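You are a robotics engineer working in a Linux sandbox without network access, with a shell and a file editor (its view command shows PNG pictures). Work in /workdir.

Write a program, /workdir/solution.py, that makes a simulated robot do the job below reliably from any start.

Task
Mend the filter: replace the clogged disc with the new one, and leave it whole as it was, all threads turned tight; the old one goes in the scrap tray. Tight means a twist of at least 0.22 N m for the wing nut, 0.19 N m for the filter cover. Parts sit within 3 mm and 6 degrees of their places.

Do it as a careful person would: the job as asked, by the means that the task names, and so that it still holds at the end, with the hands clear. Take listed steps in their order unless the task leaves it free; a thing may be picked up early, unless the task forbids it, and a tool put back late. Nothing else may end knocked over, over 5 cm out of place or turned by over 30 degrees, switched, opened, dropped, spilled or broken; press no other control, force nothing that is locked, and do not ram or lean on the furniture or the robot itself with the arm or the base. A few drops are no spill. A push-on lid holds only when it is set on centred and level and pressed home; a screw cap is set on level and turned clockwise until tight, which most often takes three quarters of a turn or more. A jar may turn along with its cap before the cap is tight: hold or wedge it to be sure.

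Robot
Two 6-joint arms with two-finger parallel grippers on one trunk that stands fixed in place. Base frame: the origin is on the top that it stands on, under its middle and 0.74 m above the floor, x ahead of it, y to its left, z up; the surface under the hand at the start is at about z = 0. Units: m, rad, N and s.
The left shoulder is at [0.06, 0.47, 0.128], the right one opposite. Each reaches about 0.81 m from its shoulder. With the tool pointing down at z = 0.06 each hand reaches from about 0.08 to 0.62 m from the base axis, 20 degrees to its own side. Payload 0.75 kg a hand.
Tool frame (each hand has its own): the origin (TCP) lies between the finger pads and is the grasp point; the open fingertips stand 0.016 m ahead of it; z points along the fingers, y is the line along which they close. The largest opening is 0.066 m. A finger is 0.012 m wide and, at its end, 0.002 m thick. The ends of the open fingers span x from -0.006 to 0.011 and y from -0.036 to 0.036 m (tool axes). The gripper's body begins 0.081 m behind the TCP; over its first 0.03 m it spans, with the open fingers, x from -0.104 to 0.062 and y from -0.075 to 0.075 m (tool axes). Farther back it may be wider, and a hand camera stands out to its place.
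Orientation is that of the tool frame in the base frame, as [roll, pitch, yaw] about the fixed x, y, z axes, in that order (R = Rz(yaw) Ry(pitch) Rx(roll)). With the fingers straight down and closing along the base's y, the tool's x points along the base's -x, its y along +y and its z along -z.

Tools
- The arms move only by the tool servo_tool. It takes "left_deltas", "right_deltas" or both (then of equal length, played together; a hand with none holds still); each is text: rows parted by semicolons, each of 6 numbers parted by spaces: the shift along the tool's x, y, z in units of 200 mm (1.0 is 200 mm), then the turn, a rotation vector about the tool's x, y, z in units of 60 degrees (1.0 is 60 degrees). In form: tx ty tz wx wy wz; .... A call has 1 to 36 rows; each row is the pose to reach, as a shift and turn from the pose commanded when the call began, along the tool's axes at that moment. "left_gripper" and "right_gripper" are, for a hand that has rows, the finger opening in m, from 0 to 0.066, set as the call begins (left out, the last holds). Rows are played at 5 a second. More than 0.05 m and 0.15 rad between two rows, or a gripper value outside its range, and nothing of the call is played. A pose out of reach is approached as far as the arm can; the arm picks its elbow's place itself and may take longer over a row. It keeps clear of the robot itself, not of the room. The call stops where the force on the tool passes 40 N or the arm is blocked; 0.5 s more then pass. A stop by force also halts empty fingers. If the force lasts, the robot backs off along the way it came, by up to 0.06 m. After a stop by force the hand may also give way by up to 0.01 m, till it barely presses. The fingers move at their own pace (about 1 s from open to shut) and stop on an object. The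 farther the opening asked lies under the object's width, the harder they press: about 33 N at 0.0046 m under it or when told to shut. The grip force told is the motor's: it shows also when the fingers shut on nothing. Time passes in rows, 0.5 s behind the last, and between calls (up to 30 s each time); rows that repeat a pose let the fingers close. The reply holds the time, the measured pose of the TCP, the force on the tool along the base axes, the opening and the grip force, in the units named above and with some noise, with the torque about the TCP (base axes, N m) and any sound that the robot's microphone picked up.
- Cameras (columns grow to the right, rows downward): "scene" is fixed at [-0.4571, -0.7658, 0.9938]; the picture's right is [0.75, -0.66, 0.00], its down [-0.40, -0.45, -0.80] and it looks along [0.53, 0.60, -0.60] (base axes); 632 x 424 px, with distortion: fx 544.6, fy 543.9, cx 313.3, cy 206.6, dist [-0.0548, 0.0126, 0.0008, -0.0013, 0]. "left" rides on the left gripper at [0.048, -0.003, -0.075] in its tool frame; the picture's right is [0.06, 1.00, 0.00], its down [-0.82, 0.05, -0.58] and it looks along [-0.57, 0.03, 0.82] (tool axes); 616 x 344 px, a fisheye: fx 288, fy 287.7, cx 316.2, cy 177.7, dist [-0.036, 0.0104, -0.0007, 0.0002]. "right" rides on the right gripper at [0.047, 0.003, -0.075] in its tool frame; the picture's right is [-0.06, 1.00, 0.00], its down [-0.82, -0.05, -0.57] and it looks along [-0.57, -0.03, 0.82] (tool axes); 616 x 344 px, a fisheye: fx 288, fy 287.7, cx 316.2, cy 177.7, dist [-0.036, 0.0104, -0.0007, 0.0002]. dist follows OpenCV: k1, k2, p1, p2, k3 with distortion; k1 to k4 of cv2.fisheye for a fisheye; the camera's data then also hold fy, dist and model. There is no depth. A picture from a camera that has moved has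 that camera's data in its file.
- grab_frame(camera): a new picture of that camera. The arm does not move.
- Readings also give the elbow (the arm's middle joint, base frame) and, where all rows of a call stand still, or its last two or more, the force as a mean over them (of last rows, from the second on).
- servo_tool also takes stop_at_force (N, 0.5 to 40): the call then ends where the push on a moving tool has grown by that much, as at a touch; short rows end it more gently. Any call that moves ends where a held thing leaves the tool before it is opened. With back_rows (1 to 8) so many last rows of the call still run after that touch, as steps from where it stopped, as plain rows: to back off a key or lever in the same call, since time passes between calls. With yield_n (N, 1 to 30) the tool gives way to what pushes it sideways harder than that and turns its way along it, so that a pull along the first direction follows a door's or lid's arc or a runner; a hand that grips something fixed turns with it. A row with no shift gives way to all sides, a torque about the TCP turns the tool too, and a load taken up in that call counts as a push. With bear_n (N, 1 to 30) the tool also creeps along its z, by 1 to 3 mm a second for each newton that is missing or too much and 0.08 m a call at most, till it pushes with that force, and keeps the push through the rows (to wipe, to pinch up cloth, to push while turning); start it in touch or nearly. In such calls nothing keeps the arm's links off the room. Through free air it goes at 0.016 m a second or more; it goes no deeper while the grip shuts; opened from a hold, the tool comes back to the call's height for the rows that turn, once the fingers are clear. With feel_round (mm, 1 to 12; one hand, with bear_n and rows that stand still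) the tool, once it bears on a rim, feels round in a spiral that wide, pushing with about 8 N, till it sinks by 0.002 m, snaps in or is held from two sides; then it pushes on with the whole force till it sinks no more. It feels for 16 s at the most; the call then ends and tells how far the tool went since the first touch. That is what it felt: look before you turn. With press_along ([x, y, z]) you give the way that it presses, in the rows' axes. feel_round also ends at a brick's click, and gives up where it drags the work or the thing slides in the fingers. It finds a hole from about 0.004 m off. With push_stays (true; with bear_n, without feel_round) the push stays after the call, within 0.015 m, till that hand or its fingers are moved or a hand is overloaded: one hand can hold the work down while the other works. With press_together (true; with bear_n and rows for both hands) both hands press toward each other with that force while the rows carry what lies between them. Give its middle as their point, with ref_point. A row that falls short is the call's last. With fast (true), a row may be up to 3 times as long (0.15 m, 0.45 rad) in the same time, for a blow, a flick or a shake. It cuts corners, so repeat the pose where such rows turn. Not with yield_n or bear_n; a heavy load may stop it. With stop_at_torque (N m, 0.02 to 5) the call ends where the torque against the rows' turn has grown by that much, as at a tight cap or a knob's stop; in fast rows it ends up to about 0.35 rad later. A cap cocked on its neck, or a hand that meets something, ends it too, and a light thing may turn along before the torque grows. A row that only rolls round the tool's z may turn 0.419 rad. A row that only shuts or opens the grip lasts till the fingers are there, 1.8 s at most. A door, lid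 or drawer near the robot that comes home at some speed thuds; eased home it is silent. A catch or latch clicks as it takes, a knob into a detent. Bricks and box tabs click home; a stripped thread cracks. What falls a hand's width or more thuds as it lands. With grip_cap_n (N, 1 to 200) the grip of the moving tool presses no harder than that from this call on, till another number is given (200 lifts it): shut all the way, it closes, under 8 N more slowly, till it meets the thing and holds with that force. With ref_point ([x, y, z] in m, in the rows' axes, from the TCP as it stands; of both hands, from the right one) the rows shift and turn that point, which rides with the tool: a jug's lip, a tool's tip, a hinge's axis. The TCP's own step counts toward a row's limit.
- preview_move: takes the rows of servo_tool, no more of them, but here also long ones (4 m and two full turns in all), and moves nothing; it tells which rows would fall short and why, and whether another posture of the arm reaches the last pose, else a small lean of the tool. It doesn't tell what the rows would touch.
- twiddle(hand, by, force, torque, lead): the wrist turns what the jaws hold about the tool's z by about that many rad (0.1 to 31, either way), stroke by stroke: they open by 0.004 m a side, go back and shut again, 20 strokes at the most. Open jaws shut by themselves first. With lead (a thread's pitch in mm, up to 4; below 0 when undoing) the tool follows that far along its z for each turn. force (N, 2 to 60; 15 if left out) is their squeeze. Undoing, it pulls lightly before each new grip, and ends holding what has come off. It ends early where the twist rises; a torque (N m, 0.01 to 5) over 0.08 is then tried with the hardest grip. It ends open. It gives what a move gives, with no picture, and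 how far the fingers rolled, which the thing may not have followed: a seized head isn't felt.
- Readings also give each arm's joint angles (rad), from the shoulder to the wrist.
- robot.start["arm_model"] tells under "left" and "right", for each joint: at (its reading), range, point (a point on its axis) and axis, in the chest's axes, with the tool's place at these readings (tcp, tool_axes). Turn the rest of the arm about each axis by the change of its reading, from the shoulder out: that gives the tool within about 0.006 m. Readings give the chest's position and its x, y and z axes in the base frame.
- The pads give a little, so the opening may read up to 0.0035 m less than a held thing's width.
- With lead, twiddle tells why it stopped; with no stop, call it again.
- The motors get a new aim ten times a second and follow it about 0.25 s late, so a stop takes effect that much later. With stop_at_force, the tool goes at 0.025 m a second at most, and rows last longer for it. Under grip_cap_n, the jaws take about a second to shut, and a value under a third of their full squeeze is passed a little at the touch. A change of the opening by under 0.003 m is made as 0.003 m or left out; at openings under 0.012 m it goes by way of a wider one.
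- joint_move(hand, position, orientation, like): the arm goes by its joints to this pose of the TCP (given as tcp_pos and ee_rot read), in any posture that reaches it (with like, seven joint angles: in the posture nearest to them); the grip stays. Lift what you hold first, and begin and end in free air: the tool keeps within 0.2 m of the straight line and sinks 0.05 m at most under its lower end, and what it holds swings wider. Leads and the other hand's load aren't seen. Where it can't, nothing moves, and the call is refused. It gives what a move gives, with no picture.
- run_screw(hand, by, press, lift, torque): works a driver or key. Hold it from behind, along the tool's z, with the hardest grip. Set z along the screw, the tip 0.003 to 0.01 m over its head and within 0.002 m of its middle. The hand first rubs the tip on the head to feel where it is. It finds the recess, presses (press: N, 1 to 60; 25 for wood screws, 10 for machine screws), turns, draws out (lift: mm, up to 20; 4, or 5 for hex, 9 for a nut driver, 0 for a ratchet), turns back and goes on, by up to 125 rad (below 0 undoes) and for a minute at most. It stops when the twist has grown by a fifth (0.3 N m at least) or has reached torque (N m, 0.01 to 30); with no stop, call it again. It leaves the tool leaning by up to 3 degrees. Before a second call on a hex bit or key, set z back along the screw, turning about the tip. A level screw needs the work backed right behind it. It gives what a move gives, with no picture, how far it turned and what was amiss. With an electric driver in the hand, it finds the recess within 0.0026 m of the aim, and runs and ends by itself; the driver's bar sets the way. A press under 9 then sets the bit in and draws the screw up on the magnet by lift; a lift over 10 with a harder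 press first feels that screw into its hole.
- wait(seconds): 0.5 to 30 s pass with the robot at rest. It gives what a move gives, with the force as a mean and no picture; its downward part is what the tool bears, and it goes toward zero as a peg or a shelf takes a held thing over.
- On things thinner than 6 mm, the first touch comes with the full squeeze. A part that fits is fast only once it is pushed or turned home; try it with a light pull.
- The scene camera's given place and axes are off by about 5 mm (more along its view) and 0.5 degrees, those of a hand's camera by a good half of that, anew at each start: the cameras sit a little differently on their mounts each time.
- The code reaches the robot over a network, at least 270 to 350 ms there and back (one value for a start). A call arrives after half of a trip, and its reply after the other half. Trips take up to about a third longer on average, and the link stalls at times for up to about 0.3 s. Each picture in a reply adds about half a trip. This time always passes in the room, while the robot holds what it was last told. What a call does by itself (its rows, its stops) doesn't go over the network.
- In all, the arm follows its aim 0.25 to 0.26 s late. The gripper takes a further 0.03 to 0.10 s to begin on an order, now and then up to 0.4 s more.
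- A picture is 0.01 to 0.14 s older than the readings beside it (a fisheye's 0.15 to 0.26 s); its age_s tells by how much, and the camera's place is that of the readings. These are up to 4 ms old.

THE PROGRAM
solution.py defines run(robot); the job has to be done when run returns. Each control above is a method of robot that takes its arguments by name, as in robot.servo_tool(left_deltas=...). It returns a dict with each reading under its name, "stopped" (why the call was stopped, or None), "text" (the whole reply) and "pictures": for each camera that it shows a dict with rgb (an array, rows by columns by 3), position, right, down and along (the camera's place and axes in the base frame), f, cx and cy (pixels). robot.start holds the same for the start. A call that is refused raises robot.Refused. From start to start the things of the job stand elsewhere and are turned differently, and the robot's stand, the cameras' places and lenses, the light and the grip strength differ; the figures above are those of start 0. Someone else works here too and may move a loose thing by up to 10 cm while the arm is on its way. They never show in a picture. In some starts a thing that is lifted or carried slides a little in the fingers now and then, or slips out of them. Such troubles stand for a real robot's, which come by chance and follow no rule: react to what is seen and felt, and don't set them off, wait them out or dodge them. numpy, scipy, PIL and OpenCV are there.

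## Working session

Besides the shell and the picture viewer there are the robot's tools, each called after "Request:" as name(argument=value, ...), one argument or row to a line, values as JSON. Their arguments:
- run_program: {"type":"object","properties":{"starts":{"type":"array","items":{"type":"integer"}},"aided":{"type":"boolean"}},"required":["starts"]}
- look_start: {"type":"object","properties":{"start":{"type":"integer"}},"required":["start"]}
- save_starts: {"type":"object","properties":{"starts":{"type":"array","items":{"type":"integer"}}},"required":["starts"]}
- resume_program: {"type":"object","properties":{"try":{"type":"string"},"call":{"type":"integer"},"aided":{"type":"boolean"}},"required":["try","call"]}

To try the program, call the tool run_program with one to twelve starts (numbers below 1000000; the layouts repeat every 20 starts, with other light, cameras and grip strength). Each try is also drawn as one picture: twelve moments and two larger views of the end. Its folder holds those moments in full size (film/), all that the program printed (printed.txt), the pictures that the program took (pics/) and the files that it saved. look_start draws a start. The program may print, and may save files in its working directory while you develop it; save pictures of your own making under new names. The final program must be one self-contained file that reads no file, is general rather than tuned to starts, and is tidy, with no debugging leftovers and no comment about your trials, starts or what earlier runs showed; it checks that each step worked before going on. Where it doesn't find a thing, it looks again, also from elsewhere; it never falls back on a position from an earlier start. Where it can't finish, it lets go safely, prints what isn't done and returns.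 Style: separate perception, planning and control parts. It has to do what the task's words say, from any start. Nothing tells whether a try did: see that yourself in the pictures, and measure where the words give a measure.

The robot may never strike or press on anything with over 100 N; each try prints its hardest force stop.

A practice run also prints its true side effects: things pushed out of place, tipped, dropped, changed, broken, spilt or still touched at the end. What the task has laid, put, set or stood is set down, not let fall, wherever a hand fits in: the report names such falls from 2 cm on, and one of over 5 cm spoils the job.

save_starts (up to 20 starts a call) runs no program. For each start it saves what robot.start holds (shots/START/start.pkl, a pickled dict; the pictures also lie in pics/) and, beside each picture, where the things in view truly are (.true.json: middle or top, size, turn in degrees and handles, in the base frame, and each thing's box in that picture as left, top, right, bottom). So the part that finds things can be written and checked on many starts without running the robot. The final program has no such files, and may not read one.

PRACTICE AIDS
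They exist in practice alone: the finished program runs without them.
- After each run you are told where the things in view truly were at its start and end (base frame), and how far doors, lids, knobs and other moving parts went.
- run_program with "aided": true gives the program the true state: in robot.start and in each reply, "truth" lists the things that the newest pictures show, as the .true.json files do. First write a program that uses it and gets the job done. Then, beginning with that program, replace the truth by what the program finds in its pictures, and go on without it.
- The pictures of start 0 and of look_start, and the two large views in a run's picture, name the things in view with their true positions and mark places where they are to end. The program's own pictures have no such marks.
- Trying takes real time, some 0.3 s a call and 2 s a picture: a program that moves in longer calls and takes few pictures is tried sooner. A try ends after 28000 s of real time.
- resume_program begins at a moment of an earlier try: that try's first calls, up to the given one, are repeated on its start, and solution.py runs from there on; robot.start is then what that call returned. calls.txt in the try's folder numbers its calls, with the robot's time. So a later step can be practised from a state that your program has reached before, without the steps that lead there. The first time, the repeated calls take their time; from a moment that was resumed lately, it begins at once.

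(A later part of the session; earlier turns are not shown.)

```bash
cd /workdir/src; cat p0_head.py p1_geometry.py p1z_colours.py
```

```text
import copy
from functools import cached_property

import cv2
import numpy as np
from scipy import ndimage, spatial
from scipy.spatial.transform import Rotation
import sys; sys.path.insert(0, '/workdir/exp'); from devtools import note, record, recorded, keep_views, checkpoint  #DEV

BENCH_X, BENCH_Y = (-0.10, 0.60), (-0.55, 0.60)
BOARD_TOP = 0.01
OPEN, PAD_DEPTH, HOVER = 0.066, 0.0115, 0.04
TURNS = np.radians([0, 25, -25, 50, -50, 75, -75, 100, -100])
WRIST_FRICTION = 0.08
WOOD_TINT = np.log([1.31, 1.40])
CAMERA_SEAT = np.array([0.048, 0.0, -0.075])
FINGERTIPS = np.array([[0.0086, -0.0328, 0.016], [0.0086, 0.0336, 0.016]])
FINGER_SHADOW = np.array([[0.0095, -0.0005, 0.017], [-0.005, -0.0005, 0.017], [0.0095, 0.003, 0.017], [0.018, 0.024, -0.03],
                          [0.024, 0.075, -0.05], [0.0, 0.09, -0.07], [-0.025, 0.001, -0.08]])


class Trouble(Exception):
    """A step that did not work out."""


# ----------------------------------------------------------------------------
# Geometry: poses, arm kinematics, cameras
# ----------------------------------------------------------------------------

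def rotation(vector):
    return cv2.Rodrigues(np.asarray(vector, float))[0]


def rotation_vector(matrix):
    return Rotation.from_matrix(matrix).as_rotvec()


def pose(position, axes):
    T = np.eye(4)
    T[:3, :3], T[:3, 3] = axes, position
    return T


def pose_gap(target, now):
    """Shift and turn (base axes) that lead from one pose to another."""
    return np.r_[target[:3, 3] - now[:3, 3], rotation_vector(target[:3, :3] @ now[:3, :3].T)]


def transform(T, points):
    return np.asarray(points, float) @ T[:3, :3].T + T[:3, 3]


def at(xy, z):
    return np.array([xy[0], xy[1], z], float)


def heading(angle):
    return np.array([np.cos(angle), np.sin(angle)])


def wrap(angle, period=2 * np.pi):
    return (angle + period / 2) % period - period / 2


def circle(radius, count=72):
    a = np.linspace(0, 2 * np.pi, count, endpoint=False)
    return radius * np.stack([np.cos(a), np.sin(a), 0 * a], -1)


def cylinder(radius, low, high):
    return np.vstack([circle(radius) + [0, 0, low], circle(radius) + [0, 0, high]])


def box(length, width, low, high):
    return np.array([[x * length / 2, y * width / 2, z] for x in (-1, 1) for y in (-1, 1) for z in (low, high)])


def upright(position, yaw=0.0):
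    return pose(position, rotation([0, 0, yaw]))


def raised(T, rise):
    return pose(T[:3, 3] + [0, 0, rise], T[:3, :3])


def yaw_of(T):
    return np.arctan2(T[1, 0], T[0, 0])


def lean_of(T):
    return np.arccos(np.clip(T[2, 2], -1, 1))


class Kinematics:
    """The six moving joints of one arm."""

    JOINTS = [0, 1, 3, 4, 5, 6]
    SPARE = np.array([0.1, 0.1, 0.1, 0.1, 0.03, 0.08])

    def __init__(self, model, chest):
        self.rest = np.array(model["at"])[self.JOINTS]
        self.limits = np.array(model["range"])[self.JOINTS]
        self.points = transform(chest, np.array(model["point"])[self.JOINTS])
        axes = np.array(model["axis"])[self.JOINTS] @ chest[:3, :3].T
        self.axes = axes / np.linalg.norm(axes, axis=1, keepdims=True)
        tool_axes = Rotation.from_matrix(np.array(model["tool_axes"]).T).as_matrix()
        self.tool = chest @ pose(model["tcp"], tool_axes)
        self.shoulder = self.points[1]

    def chain(self, q):
        """Tool pose, and a point and the direction of every joint axis."""
        T, points, axes = np.eye(4), [], []
        for point, axis, turn in zip(self.points, self.axes, q - self.rest):
            points.append(T[:3, :3] @ point + T[:3, 3])
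            axes.append(T[:3, :3] @ axis)
            R = rotation(axis * turn)
            T = T @ pose(point - R @ point, R)
        return T @ self.tool, np.array(points), np.array(axes)

    def forward(self, q):
        return self.chain(q)[0]

    def jacobian(self, q, point=None):
        T, points, axes = self.chain(q)
        point = T[:3, 3] if point is None else point
        return T, np.vstack([np.cross(axes, point - points).T, axes.T])

    def inverse(self, target, seed):
        q = np.array(seed, float)
        for _ in range(60):
            T, J = self.jacobian(q)
            gap = pose_gap(target, T)
            if np.abs(gap).max() < 1e-5:
                return q
            step = np.linalg.solve(J.T @ J + 1e-6 * np.eye(6), J.T @ gap)
            q += step * min(1.0, 0.3 / np.abs(step).max())
        return None

    def stretch(self, q):
        """How nearly straight the arm is, up to 1."""
        shoulder, elbow, wrist = self.chain(q)[1][[1, 2, 4]]
        return np.linalg.norm(wrist - shoulder) / (np.linalg.norm(elbow - shoulder) + np.linalg.norm(wrist - elbow))

    def bearing(self, point):
        return np.arctan2(*(np.asarray(point)[:2] - self.shoulder[:2])[::-1])

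    def reach(self, target):
        """Joint angles for a pose, with the elbow up and every joint well within its range, or None."""
        q = self.rest.copy()
        q[0] += wrap(self.bearing(target[:3, 3]) - self.bearing(self.tool[:3, 3])) * self.axes[0][2]
        across = self.forward(q)[:3, :3].T @ target[:3, 0]
        q[5] += np.arctan2(across[1], across[0]) * (self.axes[5] @ self.tool[:3, 2])
        q = self.inverse(target, q)
        if q is None:
            return None
        q[5] = wrap(q[5])
        return q if np.all((q > self.limits[:, 0] + self.SPARE) & (q < self.limits[:, 1] - self.SPARE)) else None


class View:
    """One picture with its lens and the pose of its camera."""

    def __init__(self, picture):
        self.rgb = picture["rgb"]
        axes = np.array([picture["right"], picture["down"], picture["along"]]).T
        self.read_pose = pose(picture["position"], Rotation.from_matrix(axes).as_matrix())
        self.pose = self.read_pose
        self.focal = np.array([picture["f"], picture.get("fy", picture["f"])])
        self.centre = np.array([picture["cx"], picture["cy"]])
        self.dist = np.array(picture.get("dist", np.zeros(5)), float)
        self.fisheye = picture.get("model") == "fisheye"

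    @property
    def position(self):
        return self.pose[:3, 3]

    @cached_property
    def tints(self):
        return tints_of(self.rgb)

    def colours(self, pixels):
        return Colours(self.sample(self.tints, pixels))

    def sees(self, pixels):
        return self.sample(self.clear, pixels) > 250

    @cached_property
    def clear(self):
        """The pixels of a hand camera that show the room rather than the fingers or the lens's rim."""
        mask = np.zeros(self.rgb.shape[:2], np.uint8)
        cv2.circle(mask, tuple(np.round(self.centre).astype(int)), int(1.03 * self.focal[0]), 255, -1)
        mask[[0, 1, -2, -1]] = 0
        return self.blank(mask, [transform(self.tool, (FINGER_SHADOW + [0, self.width / 2, 0]) * [1, side, 1]) for side in (-1, 1)])

    def blank(self, mask, solids):
        for solid in solids:
            cv2.fillConvexPoly(mask, cv2.convexHull(np.round(self.project(solid)).astype(np.int32)), 0)
        return mask

    def without(self, *solids):
        """The same view with all that some convex solids cover left out."""
        view = copy.copy(self)
        view.tints, view.clear = self.tints, self.blank(self.clear.copy(), solids)
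        return view

    def pixels(self, local):
        """Pixels of points given in the camera's own axes."""
        k = self.dist
        if self.fisheye:
            r = np.hypot(local[..., 0], local[..., 1]) + 1e-12
            t = np.arctan2(r, local[..., 2])
            t2 = t * t
            flat = local[..., :2] * (t * (1 + t2 * (k[0] + t2 * (k[1] + t2 * (k[2] + t2 * k[3])))) / r)[..., None]
        else:
            depth = np.maximum(local[..., 2], 1e-3)
            a, b = np.clip(local[..., 0] / depth, -1.5, 1.5), np.clip(local[..., 1] / depth, -1.5, 1.5)
            r2 = a * a + b * b
            gain = 1 + r2 * (k[0] + r2 * (k[1] + r2 * k[4]))
            flat = np.stack([a * gain + 2 * k[2] * a * b + k[3] * (r2 + 2 * a * a),
                             b * gain + k[2] * (r2 + 2 * b * b) + 2 * k[3] * a * b], -1)
        return flat * self.focal + self.centre

    def project(self, points):
        return self.pixels((np.asarray(points, float) - self.position) @ self.pose[:3, :3])

    @staticmethod
    def sample(image, pixels):
        grid = np.asarray(pixels, np.float32)
        values = cv2.remap(image, grid.reshape(-1, grid.shape[-2], 2), None, cv2.INTER_LINEAR)
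        return values.reshape(grid.shape[:-1] + image.shape[2:])


# ----------------------------------------------------------------------------
# Perception: colours
# ----------------------------------------------------------------------------

def ramp(value, low, high):
    return np.clip((value - low) / (high - low), 0, 1)


def tints_of(rgb):
    """Warmth, goldenness and lightness of every pixel, judged against the wood of the bench."""
    r, g, b = np.moveaxis(np.log(cv2.GaussianBlur(rgb.astype(np.float32), (0, 0), 0.7) + 4), -1, 0)
    tints = np.dstack([r - g, g - b, g])
    wood = (r - g > 0.13) & (r - g < 0.55) & (g - b > 0.12) & (g - b < 0.65) & (r > np.log(70))
    seen = np.median(tints[wood], axis=0) if wood.mean() > 0.03 else np.r_[WOOD_TINT, np.log(140)]
    return tints - np.r_[0.7 * (seen[:2] - WOOD_TINT), seen[2]].astype(np.float32)


class Colours:
    """How much some tints look like each of the colours that matter, from 0 to 1."""

    def __init__(self, tints):
        self.warm, self.gold, self.light = np.moveaxis(tints, -1, 0)

    @property
    def tones(self):
        """Three channels in which steps of equal size are about equally easy to see."""
        weight = ramp(self.light, -2.5, -1.0)
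        return np.stack([self.light, 2.5 * weight * (self.warm + self.gold), 1.5 * weight * (self.warm - self.gold)], -1)

    @property
    def wood(self):
        return ((self.warm + self.gold > 0.33) & (self.warm > 0.11) & (self.warm - self.gold < 0.3)
                & (self.gold < 0.8) & (self.light > -1.2)).astype(np.float32)

    @property
    def red(self):
        return ramp(self.warm - self.gold, 0.15, 0.6)

    @property
    def yellow(self):
        return ramp(self.gold - self.warm, 0.35, 0.75)

    @property
    def blue(self):
        return ramp(-self.warm - self.gold, 0.3, 0.9)

    @property
    def plain(self):
        return ramp(self.warm + self.gold, 0.5, 0.2) * (1 - self.blue)

    @property
    def pale(self):
        return self.plain * ramp(self.light, -1.2, -0.7)

    @property
    def dark(self):
        return np.maximum(self.plain * ramp(self.light, 0.1, -0.3), ramp(self.light, -0.9, -1.4))

    @property
    def dull(self):
        faded = ramp(self.warm, 0.26, 0.19) * ramp(self.light, 0.35, 0.1)
        return np.maximum(ramp(self.light, 0.1, -0.4), faded) * (1 - np.maximum(self.yellow, self.blue)) * (1 - self.red)
```

```bash
cd /workdir/src; cat p2_calibration.py p2z_things.py p3_shapes.py
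```

```text
# ----------------------------------------------------------------------------
# Perception: calibration of the arms against the grain of the bench
# ----------------------------------------------------------------------------

def bench_grid(step, level=0.0):
    """The middles of the square cells that cover the bench."""
    x, y = np.meshgrid(*(np.arange(low + step / 2, high, step) for low, high in (BENCH_X, BENCH_Y)), indexing="ij")
    return np.stack([x, y, 0 * x + level], -1)


def refined(coarse, factor):
    return cv2.resize(coarse.astype(np.float32), None, fx=factor, fy=factor, interpolation=cv2.INTER_LINEAR)


def bench_texture(view, board):
    """The bench's grain as seen from straight above, in cells of a millimetre, and where that is valid."""
    grid = bench_grid(0.005)
    rays, height = grid - view.position, view.position[2]
    usable = (rays ** 2).sum(-1) < 0.003 * height * view.focal[0]
    if board is not None:
        usable &= np.minimum(board.distance(grid), board.distance(grid - rays * BOARD_TOP / height)) > 0.015
    wood = cv2.morphologyEx(cv2.medianBlur(Colours(view.tints).wood.astype(np.uint8), 3), cv2.MORPH_CLOSE, np.ones((4, 4)))
    pixels = refined(view.project(grid), 5)
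    valid = (view.sample(cv2.erode(wood, np.ones((7, 7)), borderValue=0), pixels) > 0) & (refined(usable, 5) > 0.5)
    gray = view.sample(np.log(view.rgb[..., :2].mean(2, dtype=np.float32) + 8), pixels)
    weight = valid.astype(np.float32)

    def blur(sigma):
        return cv2.GaussianBlur(gray * weight, (0, 0), sigma) / (cv2.GaussianBlur(weight, (0, 0), sigma) + 1e-6)

    return np.round(127 * np.tanh((blur(1) - blur(5)) * weight / 0.03)).astype(np.int8), valid


def match_textures(first, second, reach, half=20):
    """Patches of one top view found in another: cell, shift in cells, weight matrix."""
    shared = cv2.boxFilter((first[1] & second[1]).view(np.uint8), cv2.CV_32F, (2 * half + 1, 2 * half + 1))
    margin, stride = half + reach, 40 if reach > 8 else 28
    cells = np.argwhere(shared[margin:-margin:stride, margin:-margin:stride] > 0.8) * stride + margin
    for i, j in cells:
        area, patch = (texture[i - size:i + size + 1, j - size:j + size + 1].astype(np.float32)
                       for texture, size in ((second[0], margin), (first[0], half)))
        score = cv2.matchTemplate(area, patch, cv2.TM_CCOEFF_NORMED)
        a, b = np.unravel_index(score.argmax(), score.shape)
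        if score[a, b] < 0.5 or not (0 < a < 2 * reach and 0 < b < 2 * reach):
            continue
        s = score[a - 1:a + 2, b - 1:b + 2].astype(float)
        twist = (s[0, 2] + s[2, 0] - s[0, 0] - s[2, 2]) / 4
        curve = np.array([[2 * s[1, 1] - s[0, 1] - s[2, 1], twist], [twist, 2 * s[1, 1] - s[1, 0] - s[1, 2]]])
        sharpness, directions = np.linalg.eigh(curve)
        if sharpness[0] > 1e-4:
            fine = np.linalg.solve(curve, [(s[2, 1] - s[0, 1]) / 2, (s[1, 2] - s[1, 0]) / 2])
            if np.abs(fine).max() < 1:
                yield (i, j), fine + [a - reach, b - reach], (directions * np.sqrt(sharpness / (1.05 - s[1, 1]))).T


def fingertip_pixels(views):
    """The foremost corners of the two open fingers: they stay dark while the room goes by."""
    gray = np.percentile([v.rgb.max(2) for v in views], 70, axis=0).astype(np.float32)
    corners = []
    nominal = transform(np.linalg.inv(views[0].read_pose) @ views[0].tool_read, FINGERTIPS)
    for side, expected in zip((-1, 1), views[0].pixels(nominal)):
        left, top = np.maximum(np.round(expected).astype(int) - 45, 0)
        patch = cv2.resize(gray[top:top + 90, left:left + 90], None, fx=4, fy=4, interpolation=cv2.INTER_LINEAR)
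        labels, count = ndimage.label(patch < np.percentile(patch, [8, 70]).mean())
        if count == 0:
            return None
        finger = labels == 1 + np.argmax(np.bincount(labels.ravel())[1:])
        rows, cols = np.nonzero(finger & ~ndimage.binary_erosion(finger, border_value=1))
        outline = (np.c_[cols, rows] + 0.5) / 4 - 0.5 + [left, top]
        tip = outline[np.argmin(outline[:, 1] + 0.4 * side * outline[:, 0])]
        offset = outline - tip
        distance = np.linalg.norm(offset, axis=1)
        outward = side * offset[:, 0] > offset[:, 1]
        edges = [outline[(distance > 6) & (distance < 30) & outward], outline[(distance > 3) & (distance < 17) & ~outward]]
        if min(map(len, edges)) < 20:
            return None
        normals = np.array([np.linalg.svd(e - e.mean(0), full_matrices=False)[2][1] for e in edges])
        corners.append(np.linalg.solve(normals, [n @ e.mean(0) for n, e in zip(normals, edges)]))
        if np.linalg.norm(corners[-1] - tip) > 6:
            return None
    return np.array(corners)


class ArmErrors:
    """What an arm's readings miss: a zero offset for each joint, and the seat of its camera."""

    SPREAD = np.r_[0.02, 0.008, 0.008, 0.06, 0.04, 0.06, [0.004] * 3, [0.006] * 3]

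    def __init__(self, kinematics):
        self.kinematics = kinematics
        self.values = np.zeros(12)

    @property
    def joints(self):
        return self.values[:6]

    def seat(self):
        return pose(self.values[6:9], rotation(self.values[9:]))

    def place(self, view):
        """Gives a view its true pose; returns how that pose depends on the twelve values."""
        tool = self.kinematics.forward(view.joints + self.joints)
        correction = tool @ np.linalg.inv(self.kinematics.forward(view.joints))
        view.pose = correction @ view.read_pose @ self.seat()
        view.tool = correction @ view.tool_read
        slope = np.zeros((6, 12))
        slope[:, :6] = self.kinematics.jacobian(view.joints + self.joints, view.position)[1]
        slope[:3, 6:9] = slope[3:, 9:] = view.pose[:3, :3]
        return slope


def bench_points(views, slopes, index, rays):
    """Where camera rays meet the bench, and how that moves with the arms' errors."""
    poses = np.array([v.pose for v in views])[index]
    rays = np.einsum("nij,nj->ni", poses[:, :3, :3], rays)
    reach = rays * -poses[:, 2:3, 3] / rays[:, 2:]
    flatten = np.zeros((len(index), 2, 3))
    flatten[:, :, :2], flatten[:, :, 2] = np.eye(2), -rays[:, :2] / rays[:, 2:]
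    swing = np.cross(np.eye(3), reach[:, None]).transpose(0, 2, 1)
    return (poses[:, :3, 3] + reach)[:, :2], np.concatenate([flatten, flatten @ swing], 2) @ slopes[index]


def calibrate(errors, views, board, reaches):
    """Fits the errors of the arms so that all views agree on the bench and on the fingertips.

    Returns the median disagreement in m, or None if the views have too little in common."""
    step, hands = 0.001, list(errors)
    corner = np.array([BENCH_X[0], BENCH_Y[0]]) + step / 2
    prior = np.tile(ArmErrors.SPREAD ** -2.0, len(hands))
    own = {hand: [v for v in views if v.hand == hand] for hand in hands}
    tips = {hand: fingertip_pixels(own[hand]) for hand in hands if len(own[hand]) > 2}

    def place_all():
        slopes = np.zeros((len(views), 6, len(prior)))
        for n, view in enumerate(views):
            first = 12 * hands.index(view.hand)
            slopes[n, :, first:first + 12] = errors[view.hand].place(view)
        return slopes

    def tip_terms(hand):
        view = own[hand][0]
        local = np.mean([transform(np.linalg.inv(v.pose) @ v.tool, FINGERTIPS) for v in own[hand]], 0)
        moves = np.concatenate([np.tile(np.eye(3), (2, 1, 1)), np.cross(np.eye(3), local[:, None])], 1)
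        slope = np.zeros((4, len(prior)))
        first = 12 * hands.index(hand) + 6
        change = view.pixels(local[:, None] - 1e-5 * moves) - view.pixels(local)[:, None]
        slope[:, first:first + 6] = change.transpose(0, 2, 1).reshape(4, 6) / 1e-5
        return (view.pixels(local) - tips[hand]).ravel(), slope

    for reach in reaches:
        place_all()
        textures = [bench_texture(view, board) for view in views]
        matches = []
        for i, one in enumerate(views):
            for j, other in enumerate(views[:i]):
                for cell, shift, weight in match_textures(textures[i], textures[j], reach):
                    here, there = (at(corner + step * np.add(cell, offset), 0) for offset in (0, shift))
                    matches.append((i, j, (here - one.position) @ one.pose[:3, :3],
                                    (there - other.position) @ other.pose[:3, :3], weight))
        if len(matches) < 150:
            return None
        first, second, first_rays, second_rays, weights = map(np.array, zip(*matches))
        for round_ in range(12):
            slopes = place_all()
            a, slope_a = bench_points(views, slopes, first, first_rays)
            b, slope_b = bench_points(views, slopes, second, second_rays)
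            scale = max(0.4, 0.3 * reach * 0.7 ** round_) * step
            miss = np.einsum("nij,nj->ni", weights, a - b) / scale
            trust = 0.2 / np.sqrt(1 + (miss ** 2).sum(1))
            rows = [(weights @ (slope_a - slope_b) * (trust / scale)[:, None, None]).reshape(-1, len(prior))]
            misses = [(miss * trust[:, None]).ravel()]
            for hand in tips:
                if tips[hand] is not None:
                    tip_miss, tip_slope = tip_terms(hand)
                    rows.append(tip_slope)
                    misses.append(tip_miss)
            A, values = np.vstack(rows), np.concatenate([errors[hand].values for hand in hands])
            values -= np.linalg.solve(A.T @ A + np.diag(prior), A.T @ np.concatenate(misses) + prior * values)
            for n, hand in enumerate(hands):
                errors[hand].values = values[12 * n:12 * n + 12]
    place_all()
    return float(np.median(np.linalg.norm(a - b, axis=1)))


# ----------------------------------------------------------------------------
# The things of the job
# ----------------------------------------------------------------------------

class Shape:
    """A part's form, measured from its foot: convex solids, and the rims that show on its upper faces.

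    A rim is a radius and a height; a negative radius is the rim of a hole."""

    def __init__(self, solids, rims=()):
        self.solids, self.rims = solids, rims
        points = np.vstack(solids)
        self.height, self.radius = points[:, 2].max(), np.hypot(points[:, 0], points[:, 1]).max()
        self.hull = cylinder(self.radius + 0.001, 0, self.height)[::4]

    def edges(self, eye):
        """Points on the edges that can be seen from `eye`, and the edges' directions."""
        found = [silhouette(self.solids, eye)]
        for radius, height in self.rims:
            rim = circle(abs(radius), 48 if radius > 0 else 32)
            if radius > 0:
                rim = rim[rim[:, :2] @ eye[:2] > 1.5 * radius ** 2]
            if eye[2] > height + 0.02:
                found.append((rim + [0, 0, height], np.cross([0, 0, -1], rim) / radius))
        return [np.vstack(column) for column in zip(*found)]


class Thread:
    """A right-hand thread: its pitch, its length, the twist that makes it tight, and half of the widest stroke."""

    def __init__(self, pitch, length, tight, swing):
        self.pitch, self.length, self.tight, self.swing = pitch, length, tight, swing
        self.strokes = int(1.5 * length / pitch * np.pi / swing) + 3


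class Part:
    """A loose part: what it looks like, how it is held, where it belongs, and where it was last seen."""

    def __init__(self, name, shape, colour, seat, hold=0.012, width=0.0443, tilts=(0.35, 0.5), thread=None, winged=False):
        self.name, self.shape, self.colour, self.seat = name, shape, colour, seat
        self.hold, self.width, self.tilts, self.thread, self.winged = hold, width, tilts, thread, winged
        self.pose, self.done = None, False

    @property
    def foot(self):
        return self.pose[:3, 3]


DISC = Shape([cylinder(0.023, 0, 0.014)], [(0.0228, 0.014), (-0.008, 0.014)])
RING = Shape([cylinder(0.023, 0, 0.0117)], [(0.0228, 0.0115), (-0.0082, 0.012)])
NUT = Shape([cylinder(0.0137, 0, 0.003), cylinder(0.0079, 0, 0.018), box(0.0412, 0.0055, 0.0043, 0.0197)],
            [(-0.0044, 0.018)])
COVER = Shape([np.vstack([cylinder(0.0283, 0.125, 0.127), circle(0.02) + [0, 0, 0.133]]),
               np.vstack([cylinder(0.0185, 0.13, 0.146), circle(0.017) + [0, 0, 0.148]])])
WHOLE_COVER = Shape(COVER.solids + [cylinder(0.0297, 0, 0.014)])

BOARD_SIZE, TRAY_SIZE = (0.22, 0.09), (0.14, 0.11)
TRAY_FLOOR, TRAY_RIM = 0.004, 0.025
NECK_FOOT, NECK_TOP, SPINDLE_TOP = 0.05, 0.066, 0.166
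LAYERS = 5


def new_cover():
    return Part("filter cover", COVER, "dark", NECK_FOOT, hold=0.142, width=0.0373, tilts=(0.4,),
                thread=Thread(0.003, 0.009, 0.19, 2.6))


def new_nut():
    return Part("wing nut", NUT, "pale", NECK_TOP + LAYERS * DISC.height + 0.012, width=0.041, tilts=(0.0,),
                thread=Thread(0.00125, 0.008, 0.22, np.pi / 2), winged=True)


def new_ring():
    return Part("pressure ring", RING, "plain", NECK_TOP + LAYERS * DISC.height, hold=0.011)


def new_disc(colour, layer):
    name = {"red": "new", "dull": "clogged"}.get(colour, colour)
    return Part(f"{name} disc", DISC, colour, NECK_TOP + layer * DISC.height)


# ----------------------------------------------------------------------------
# Perception: finding shapes in pictures
# ----------------------------------------------------------------------------

class TopView:
    """One level above the bench as seen from straight above, pieced together from pictures.

    `share` tells for each of the named colours how much every cell looks like it."""

    STEP = 0.002

    def __init__(self, views, level, *names):
        self.grid, coarse = bench_grid(self.STEP, level), bench_grid(5 * self.STEP, level)
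        total, votes = 0, dict.fromkeys(names, 0)
        for view in views:
            pixels = refined(view.project(coarse), 5)
            steep = refined((view.position[2] - level) / np.linalg.norm(coarse - view.position, axis=-1), 5)
            weight, colours = view.sees(pixels) * (steep > 0.3) * steep ** 4, view.colours(pixels)
            total = total + weight
            votes = {name: votes[name] + weight * getattr(colours, name) for name in names}
        self.share = {name: votes[name] / (total + 1e-6) for name in names}
        self.seen = (total > 1e-3).astype(np.float32)

    def match(self, inside, around, shape, reach, angles=(0.0,)):
        """For every cell, how well a shape fits there, and at which angle.

        `shape(x, y)` gives two masks: where the colour `inside` should be, and where the colour `around`."""
        span = np.arange(-round(reach / self.STEP), round(reach / self.STEP) + 1) * self.STEP
        x, y = np.meshgrid(span, span, indexing="ij")
        scores = []
        for angle in angles:
            c, s = heading(angle)
            score = 1.0
            for name, mask in zip((inside, around), shape(c * x + s * y, c * y - s * x)):
                kernel = (mask / mask.sum()).astype(np.float32)
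                hits, seen = (cv2.filter2D(a.astype(np.float32), -1, kernel, borderType=cv2.BORDER_CONSTANT)
                              for a in (self.share[name] * self.seen, self.seen))
                score = score * np.maximum(hits, 0) / np.maximum(seen, 0.7)
            scores.append(score)
        return np.max(scores, 0), np.asarray(angles)[np.argmax(scores, 0)]

    def peaks(self, score, least, spacing=0.03):
        """The cells at which a score has its peaks, the best first."""
        top = score >= ndimage.maximum_filter(score, int(2 * spacing / self.STEP) + 1)
        found = []
        for cell in sorted(map(tuple, np.argwhere(top & (score > least))), key=lambda cell: -score[cell]):
            if all(np.linalg.norm(self.grid[cell] - self.grid[other]) > spacing for other in found):
                found.append(cell)
        return found


def silhouette(solids, eye, spacing=0.0015):
    """Points on the outline of a group of convex solids, seen from `eye`, and the outline's direction there."""
    ahead = np.mean([solid.mean(0) for solid in solids], 0) - eye
    axes = np.linalg.svd(ahead[None])[2]
    axes *= np.sign(axes[0] @ ahead)
    axes[2] = np.cross(axes[0], axes[1])

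    def flat(points):
        local = (points - eye) @ axes.T
        return local[:, 1:] / local[:, :1]

    hulls = [spatial.ConvexHull(flat(solid)) for solid in solids]
    points, directions = [], []
    for solid, hull in zip(solids, hulls):
        corners = solid[np.r_[hull.vertices, hull.vertices[0]]]
        steps = np.diff(corners, axis=0)
        lengths = np.linalg.norm(steps, axis=1)
        ends = np.cumsum(lengths)
        marks = np.arange(spacing / 2, ends[-1], spacing)
        edge = np.searchsorted(ends, marks)
        along = steps[edge] / lengths[edge, None]
        found = corners[edge + 1] - along * (ends[edge] - marks)[:, None]
        free = np.ones(len(found), bool)
        for other in hulls:
            if other is not hull:
                free &= (flat(found) @ other.equations[:, :2].T + other.equations[:, 2]).max(1) > 1e-3
        points.append(found[free])
        directions.append(along[free])
    return np.vstack(points), np.vstack(directions)


def edge_offsets(view, colour, pixels, normals, reach):
    """How far along each normal a patch of the colour ends, how plainly, and whether that place is in view."""
    marks = np.arange(-reach - 3, reach + 3.1, 0.5)
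    lines = pixels[:, None] + marks[:, None] * normals[:, None]
    kernel = np.array([[1, 1, 1, 1, 0.7, 0, -0.7, -1, -1, -1, -1]], np.float32) / 4.7
    colours = view.colours(lines)
    likeness = getattr(colours, colour)
    inside = cv2.filter2D(likeness, -1, np.maximum(kernel, 0))
    contrast = np.linalg.norm(cv2.filter2D(colours.tones, -1, kernel), axis=-1)
    steps = np.maximum(cv2.filter2D(likeness, -1, kernel), 0.7 * inside * contrast / (contrast + 0.3))
    clear = cv2.erode(view.sees(lines).view(np.uint8), np.ones((1, 7))) > 0
    steps, clear, marks = (steps * clear)[:, 5:-5], clear[:, 5:-5], marks[5:-5]
    best = 1 + np.argmax((steps * (1 - 0.3 * np.abs(marks) / reach))[:, 1:-1], 1)
    before, peak, after = (steps[np.arange(len(best)), best + k] for k in (-1, 0, 1))
    fine = np.clip((after - before) / np.maximum(2 * (2 * peak - before - after), 1e-6), -1, 1)
    return marks[best] + 0.5 * fine, peak, clear[:, len(marks) // 2]


class Fit:
    """The pose at which a shape's outline agrees best with the edges of its colour in some pictures.

    `freedom` tells how far the guess may be off: three shifts and three turns, along the base's axes
    or along `axes`. A seventh value takes up by how much the colour bleeds over its edges.
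    `quality` is the share of the visible outline that found its edge."""

    BLEED = 0.8

    def __init__(self, views, shape, colour, guess, freedom, axes=np.eye(3), reach=0.006):
        moves = np.kron(np.eye(2), axes) * np.asarray(freedom, float)
        middle = np.mean([solid.mean(0) for solid in shape.solids], 0)
        values = np.zeros(7)

        def pose_of(values):
            change = moves @ values[:6]
            turned = rotation(change[3:]) @ guess[:3, :3]
            return pose(transform(guess, middle) + change[:3] - turned @ middle, turned)

        for narrow in (1, 1, 0.6, 0.6, 0.35, 0.35, 0.2, 0.2, 0.2):
            self.pose = pose_of(values)
            rows, misses, weights, hits, visible, total = [], [], [], 0, 0, 0
            for view in views:
                points, directions = shape.edges(transform(np.linalg.inv(self.pose), view.position))
                pixels = view.project(transform(self.pose, points))
                along = view.project(transform(self.pose, points + 1e-4 * directions)) - pixels
                normals = along[:, ::-1] * [1, -1] / (np.linalg.norm(along, axis=1, keepdims=True) + 1e-9)
                scale = view.focal[0] / np.linalg.norm(transform(self.pose, middle) - view.position)
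                window = max(2, round(reach * narrow * scale))
                offset, step, clear = edge_offsets(view, colour, pixels + normals * self.BLEED * values[6], normals, window)
                moved = [view.project(transform(pose_of(values + 1e-3 * unit), points)) for unit in np.eye(7)[:6]]
                slopes = [((m - pixels) * normals).sum(1) / 1e-3 for m in moved]
                rows.append(np.stack(slopes + [np.full(len(points), self.BLEED)], 1))
                misses.append(offset)
                weights.append(clear * ramp(step, 0.15, 0.5) / (1 + (offset / (0.4 * window)) ** 2))
                hits += (clear & (step > 0.25) & (np.abs(offset) < 1 + 0.0004 * scale)).sum()
                visible, total = visible + clear.sum(), total + len(points)
            A, miss, weight = np.vstack(rows), np.concatenate(misses), 0.3 * np.concatenate(weights)
            values += np.linalg.solve(A.T * weight @ A + np.eye(7), A.T @ (weight * miss) - values)
        self.pose = pose_of(values)
        self.quality = hits / max(visible, 0.5 * total / len(views))
```

```bash
cd /workdir/src; cat p4_scene.py p5_plan.py
```

```text
# ----------------------------------------------------------------------------
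# Perception: the things on the bench
# ----------------------------------------------------------------------------

def box_distance(x, y, size):
    return np.maximum(np.abs(x) - size[0] / 2, np.abs(y) - size[1] / 2)


def find_filter(views):
    """The filter's axis and the direction of its pipes, from the dark pipes and the cover above them."""
    def pipes(x, y):
        distance = np.minimum(box_distance(x, y, (0.2, 0.03)), np.hypot(x, y) - 0.031)
        return distance < -0.003, (distance > 0.008) & (distance < 0.035)

    def flange(x, y):
        return np.hypot(x, y) < 0.025, np.abs(np.hypot(x, y) - 0.05) < 0.012

    low, high = (TopView(views, level, "dark", "wood") for level in (0.025, NECK_FOOT + 0.13))
    score, angle = low.match("dark", "wood", pipes, 0.14, np.radians(np.arange(0, 180, 6)))
    score = score * high.match("dark", "wood", flange, 0.07)[0]
    for cell in low.peaks(score, 0.1)[:4]:
        guess = upright(at(low.grid[cell], NECK_FOOT))
        fit = Fit(views, COVER, "dark", guess, [0.01, 0.01, 0.002, 0, 0, 0], reach=0.012)
        note('filter', score[cell], fit.quality, fit.pose[:3, 3] * 1000)  #DEV
        if fit.quality > 0.55:
            return upright(at(fit.pose[:3, 3], 0), angle[cell])
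    raise Trouble("the filter is not to be seen")


def find_tray(views):
    def outline(x, y):
        distance = box_distance(x, y, TRAY_SIZE)
        return (distance > -0.02) & (distance < -0.003), (distance > 0.004) & (distance < 0.016)

    top = TopView(views, TRAY_RIM - 0.005, "plain", "wood")
    score, angle = top.match("plain", "wood", outline, 0.12, np.radians(np.arange(0, 180, 5)))
    cells = top.peaks(score, 0.68)
    note('tray', score.max(), [top.grid[c] * 1000 for c in cells])  #DEV
    return upright(at(top.grid[cells[0]], 0), angle[cells[0]]) if cells else None


def find_leaflet(bare, grid):
    """The front edge of the large thing that stands at the back of the bench: its two ends, right to left."""
    labels, count = ndimage.label(ndimage.binary_opening(~bare & (grid[..., 0] > 0.22), iterations=2))
    sizes = np.bincount(labels.ravel())[1:] * TopView.STEP ** 2
    if count == 0 or sizes.max() < 0.005:
        return None
    points = grid[labels == 1 + sizes.argmax()][:, :2]
    corners = cv2.approxPolyDP(points[spatial.ConvexHull(points).vertices].astype(np.float32), 0.006, True)[:, 0]
    edges = np.roll(corners, -1, 0) - corners
    front = np.argmin(edges[:, 1])
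    return corners[front] + edges[front], corners[front]


def fit_level(views, part, guess, slack=0.0005):
    """The best fit of a part that stands level near a guess; its height may be off by `slack`."""
    freedom = [0.007, 0.007, slack, 0, 0, 0.3 * part.winged]
    yaws = np.radians(range(0, 180, 30)) if part.winged else [0]
    if not part.thread and guess[2, 3] > NECK_FOOT:
        spindle = cylinder(0.0085, part.shape.height + 0.002, SPINDLE_TOP - guess[2, 3]) + guess[:3, 3]
        views = [view.without(spindle) for view in views]
    fits = [Fit(views, part.shape, part.colour, upright(guess[:3, 3], yaw_of(guess) + yaw), freedom, reach=reach)
            for yaw in yaws for reach in (0.004, 0.008)]
    best = max(fits, key=lambda fit: fit.quality)
    note('fit', part.name, guess[:3, 3] * 1000, (best.pose[:3, 3] - guess[:3, 3]) * 1000, round(np.degrees(yaw_of(best.pose))), round(best.quality, 2))  #DEV
    record('fit', part, views, guess, best)  #DEV
    return best


def fit_held(view, part, grasp):
    """The pose of a held part in the tool's frame, or None."""
    freedom, shape = [0.003, 0.0005, 0.003, 0.005, 0.08, 0.02], WHOLE_COVER if part.shape is COVER else part.shape
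    fits = [Fit([view], shape, part.colour, view.tool @ grasp, freedom, view.tool[:3, :3], reach) for reach in (0.003, 0.006, 0.011)]
    best = max(fits, key=lambda fit: round(fit.quality / 0.04))
    found = np.linalg.inv(view.tool) @ best.pose
    note('held', part.name, pose_gap(found, grasp) * [1000, 1000, 1000, 57.3, 57.3, 57.3], [round(f.quality, 2) for f in fits])  #DEV
    record('held', part, [view], view.tool @ grasp, best)  #DEV
    return found if best.quality > 0.6 else None


def colour_patches(views, part):
    """The places at which something of the part's colour and size stands on the bench, the likeliest first."""
    size = 0.006 if part.winged else 0.02

    def outline(x, y):
        return np.hypot(x, y) < size, np.abs(np.hypot(x, y) - part.shape.radius - 0.01) < 0.004

    top = TopView(views, part.shape.height - 0.004 - 0.014 * (part.shape is COVER), part.colour, "wood")
    score = top.match(part.colour, "wood", outline, 0.05)[0]
    return [top.grid[cell][:2] for cell in top.peaks(score, 0.15, 0.02)]


def search(views, scene, part):
    """Where a part stands, on the filter or elsewhere, or None."""
    fits = []
    if part.pose is not None:
        for rise in (0, part.thread.length) if part.thread else (0,):
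            fits.append(fit_level(views, part, raised(scene.filter, part.seat + rise), 0.003))
        fits = [fit for fit in fits if np.linalg.norm(fit.pose[:2, 3] - scene.axis) < 0.005]
        for fit in fits:
            fit.pose[2, 3] = np.clip(fit.pose[2, 3], part.seat, part.seat + (part.thread.length if part.thread else 0))
    places = [xy for xy in colour_patches(views, part) if scene.gaps(at(xy, 0.02)[None], but=part).min() > 0.005]
    fits += [fit_level(views, part, upright(at(xy, scene.floor_at(xy)))) for xy in places[:5]]
    best = max(fits, key=lambda fit: fit.quality, default=None)
    return best.pose if best and best.quality > 0.7 else None


def colour_share(view, points, name):
    """How much the points that are in view look like a colour, or None if few of them are in view."""
    pixels = view.project(points)
    seen = view.sees(pixels)
    return float(getattr(view.colours(pixels), name)[seen].mean()) if seen.mean() > 0.15 else None


def top_colour(view, top):
    """The colour of the disc whose upper face has its middle at `top`."""
    face = np.vstack([circle(radius, 36) for radius in (0.013, 0.016, 0.019)]) + top
    shares = {name: colour_share(view, face, name) or 0 for name in ("yellow", "blue")}
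    note('top', shares)  #DEV
    best = max(shares, key=shares.get)
    return best if shares[best] > 0.35 else "dull"


def over_tray(view, disc_pose):
    """Whether the tray's floor shows all round the place under a disc."""
    floor = np.vstack([circle(radius) for radius in (0.03, 0.034, 0.038)]) + at(disc_pose[:3, 3], TRAY_FLOOR)
    wood = colour_share(view.without(transform(disc_pose, DISC.hull)), floor, "wood")
    note('over tray', wood)  #DEV
    return wood is not None and wood < 0.12


# ----------------------------------------------------------------------------
# Planning: room, grasps, places and routes
# ----------------------------------------------------------------------------

class Block:
    """An upright obstacle: a box with rounded corners, whose front (toward its -x) may lean back."""

    def __init__(self, place, top, radius=0.0, size=(0.0, 0.0), lean=0.0):
        self.inverse = np.linalg.inv(upright(at(place[:3, 3], 0), yaw_of(place)))
        self.top, self.radius, self.half, self.lean = top, radius, np.array(size) / 2, lean

    def distance(self, points):
        local = transform(self.inverse, points)
        aside = np.linalg.norm(np.maximum(np.abs(local[..., :2]) - self.half, 0), axis=-1) - self.radius
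        above = local[..., 2] - self.top
        gap = np.where((aside > 0) & (above > 0), np.hypot(aside, above), np.maximum(aside, above))
        if self.lean:
            gap = np.maximum(gap, local[..., 2] * np.sin(self.lean) - (local[..., 0] + self.half[0]) * np.cos(self.lean))
        return gap


class Scene:
    """What is known to stand on the bench."""

    def __init__(self):
        self.filter = self.tray = self.leaflet = self.free = None
        self.parts, self.shunned = [], []
        self.robot = [Block(upright([0, 0, 0]), 0.1, 0.047),
                      Block(upright([-0.1, 0, 0], np.pi), 0.7, size=(0.3, 0.06), lean=0.38),
                      Block(upright([0.06, 0.47, 0]), 0.15, 0.12), Block(upright([0.06, -0.47, 0]), 0.15, 0.12)]

    @property
    def axis(self):
        return self.filter[:2, 3]

    def on_filter(self, part):
        return np.linalg.norm(part.foot[:2] - self.axis) < 0.012 and part.foot[2] > 0.04

    def free_height(self, foot):
        """The height to which a part at `foot` has to rise before it can go sideways."""
        return SPINDLE_TOP + 0.012 if np.linalg.norm(foot[:2] - self.axis) < 0.02 else max(foot[2], 0.03)

    def map_bench(self, views):
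        """Notes where the bench is bare, and where the leaflet stands."""
        top = TopView(views, 0.0, "wood")
        bare = ~ndimage.binary_opening(top.share["wood"] < 0.35, iterations=2, border_value=1)
        self.free = ndimage.distance_transform_edt(np.pad(bare, 1))[1:-1, 1:-1] * top.STEP
        known = Block(self.tray, 1, size=TRAY_SIZE).distance(top.grid) < 0.012
        known |= Block(self.filter, 1, size=BOARD_SIZE).distance(top.grid) < 0.01
        ends = find_leaflet(bare | known | (top.seen == 0), top.grid)
        if ends is not None:
            along = ends[1] - ends[0]
            inward = np.arctan2(-along[0], along[1])
            middle = (ends[0] + ends[1]) / 2 + 0.1 * heading(inward)
            self.leaflet = Block(upright(at(middle, 0), inward), 0.27, size=(0.2, np.linalg.norm(along) + 0.01), lean=0.4)
            note('leaflet', ends, np.degrees(inward))  #DEV

    def bare_around(self, xy):
        return self.free[tuple(((np.asarray(xy) - [BENCH_X[0], BENCH_Y[0]]) / TopView.STEP).astype(int))]

    def floor_at(self, xy):
        """The height of what a thing at this place would stand on."""
        for place, size, level in ((self.filter, BOARD_SIZE, BOARD_TOP), (self.tray, TRAY_SIZE, TRAY_FLOOR)):
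            if Block(place, 1, size=size).distance(at(xy, 0)) <= 0:
                return level
        return 0.0

    def blocks(self, but=None):
        blocks = self.robot + ([self.leaflet] if self.leaflet else [])
        if self.filter is not None:
            blocks += [Block(self.filter, BOARD_TOP, size=BOARD_SIZE), Block(self.filter, 0.046, 0.018, (0.17, 0)),
                       Block(self.filter, NECK_TOP, 0.031), Block(self.filter, SPINDLE_TOP, 0.008)]
        if self.tray is not None:
            length, width = TRAY_SIZE
            for side in (-0.5, 0.5):
                blocks += [Block(self.tray @ upright([0, side * (width - 0.006), 0]), TRAY_RIM, 0.003, (length, 0)),
                           Block(self.tray @ upright([side * (length - 0.006), 0, 0]), TRAY_RIM, 0.003, (0, width))]
        for part in self.parts:
            if part is not but and part.pose is not None:
                place = self.filter if self.on_filter(part) else part.pose
                blocks.append(Block(place, part.foot[2] + part.shape.height, part.shape.radius + 0.001))
        return blocks + self.shunned

    def gaps(self, points, but=None):
        """How far the points stay from each obstacle."""
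        return np.array([block.distance(points).min() for block in self.blocks(but)])


def hand_outline(opening):
    """Points on the fingers, the gripper's body, its camera and the wrist, in the tool's frame."""
    fingers = [[x * wide + 0.002, side * (opening / 2 + y * thick), z]
               for wide, thick, z in ((0.007, 0.003, 0.016), (0.012, 0.013, -0.002), (0.017, 0.023, -0.02), (0.028, 0.04, -0.055))
               for x in (-1, 1) for y in (0, 1) for side in (-1, 1)]
    body = [[x, y, z] for z, count in ((-0.081, 14), (-0.111, 7)) for x in np.linspace(-0.104, 0.062, count + 1)
            for y in np.linspace(-0.075, 0.075, count) if abs(y) < 0.06 or abs(x) < 0.045]
    camera = [[0.07, y, -0.07] for y in (-0.02, 0, 0.02)]
    return np.vstack([fingers, body, camera] + [circle(0.05, 12) + [0, 0, z] for z in (-0.16, -0.21)])


def grasp_pose(arm, part, foot, tilt, turn):
    """The tool's pose when its pads hold a part that stands at `foot`."""
    T = arm.pose_at(np.asarray(foot) + [0, 0, part.hold], tilt, turn)
    return pose(T[:3, 3] - PAD_DEPTH * T[:3, 2], T[:3, :3])


def wing_turn(arm, part, least):
    """The turn, within half a turn above `least`, at which the fingers close on the tips of the wings."""
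    return least + (yaw_of(part.pose) + np.pi / 2 - arm.bearing(part.foot) - least) % np.pi


def grasp_cost(arm, scene, part, T, rise=HOVER):
    """How cramped and how stretched the arm is at a grasp and up to `rise` above it; infinite if it can't be done."""
    gaps = scene.gaps(transform(T, hand_outline(OPEN)), but=part)
    if gaps.min() < 0.001 or arm.reach(T) is None or (highest := arm.reach(raised(T, rise))) is None:
        return np.inf
    return (ramp(gaps, 0.02, 0) ** 2).sum() + 2 * ramp(arm.kinematics.stretch(highest), 0.88, 1) ** 2


def best_turn(arm, scene, part, foot, tilt, turns=TURNS):
    """The turn at which the hand has most room round a part at `foot`: its cost (infinite if none will do) and the turn."""
    rise = max(HOVER, scene.free_height(foot) - foot[2])
    costs = [grasp_cost(arm, scene, part, grasp_pose(arm, part, foot, tilt, turn), rise) + 0.05 * abs(turn) for turn in turns]
    return min(costs), turns[np.argmin(costs)]


def plan_carry(hands, scene, part, foot):
    """The hand, its tilt and its two turns for carrying a part to a place."""
    options = []
    for order, hand in enumerate(hands):
        for tilt in part.tilts:
            (there, first), (back, second) = (best_turn(hand.arm, scene, part, place, tilt) for place in (part.foot, foot))
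            options.append((there + back + 0.5 * tilt + 0.3 * order, hand, tilt, first, second))
    cost, *plan = min(options, key=lambda option: option[0])
    note('plan', part.name, round(cost, 2), plan[0].arm.hand, np.degrees(plan[1:]) if np.isfinite(cost) else '')  #DEV
    if not np.isfinite(cost):
        raise Trouble(f"the {part.name} is out of reach")
    return plan


def parking_place(arm, scene, part, tilt):
    """A bare place on the arm's side with room for the hand: near the filter, but well aside for a tall part."""
    side = np.sign(arm.kinematics.shoulder[1])
    tall = part.shape.height > 0.05
    wanted = np.array([0.25, side * 0.34]) if tall else scene.axis + [-0.02, side * 0.14]
    places = [np.array([x, side * y]) for x in np.arange(0.04, 0.42, 0.015) for y in np.arange(0.0, 0.42, 0.015)]
    for spacing in (0.05, 0.04, 0.028):
        for xy in sorted(places, key=lambda xy: np.linalg.norm(xy - wanted)):
            foot = at(xy, 0)
            if (scene.bare_around(xy) > spacing and scene.gaps(foot[None], but=part).min() > spacing
                    and best_turn(arm, scene, part, foot, tilt, TURNS[:3])[0] < 0.1):
                return foot
    raise Trouble(f"no room to set the {part.name} down")


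def lookouts(arm, spot):
    """Poses from which the hand's camera has a good view of a place, each from another side."""
    for turn in (-1.2, 0.0, 1.2):
        for tilt in (0.0, 0.2, 0.4, 0.6):
            axes = arm.pose_at(spot, tilt, turn)[:3, :3]
            sight = axes @ [-0.3, 0, 0.95]
            camera = spot + sight * (0.34 - spot[2]) / sight[2]
            T = pose(at(camera - axes @ CAMERA_SEAT, 0.27), axes)
            if T[0, 3] > 0.06 and arm.reach(T) is not None:
                yield T
                break


def route(arm, scene, target, outline, but=None):
    """A joint path to a pose: straight up, across as low as there is room, and straight down."""
    start, best = arm.tool, (0.004, None)
    for height in np.arange(max(start[2, 3], target[2, 3]), 0.4, 0.015):
        ends = []
        for T in (start, target):
            across = at(heading(arm.bearing(T[:3, 3]) - np.pi / 2), 0)
            leaning = (pose(at(T[:3, 3], height), rotation(across * lean) @ T[:3, :3]) for lean in (0, 0.2, 0.4, 0.6))
            ends.append(next((T for T in leaning if arm.reach(T) is not None), None))
        if ends[0] is None or ends[1] is None:
            break
        up = arm.line(arm.joints, ends[0])
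        over = arm.swing(up[-1], arm.reach(ends[1]))
        points = np.vstack([transform(arm.kinematics.forward(q + arm.errors.joints), outline) for q in over])
        room = min(scene.gaps(points, but).min(), points[:, 2].min())
        if room > best[0]:
            down = arm.line(over[-1], target)
            best = room, up + over + over[-1:] + down + down[-1:]
        if room > 0.016:
            break
    if best[1] is None:
        raise Trouble("no way to get there")
    return best[1]
```

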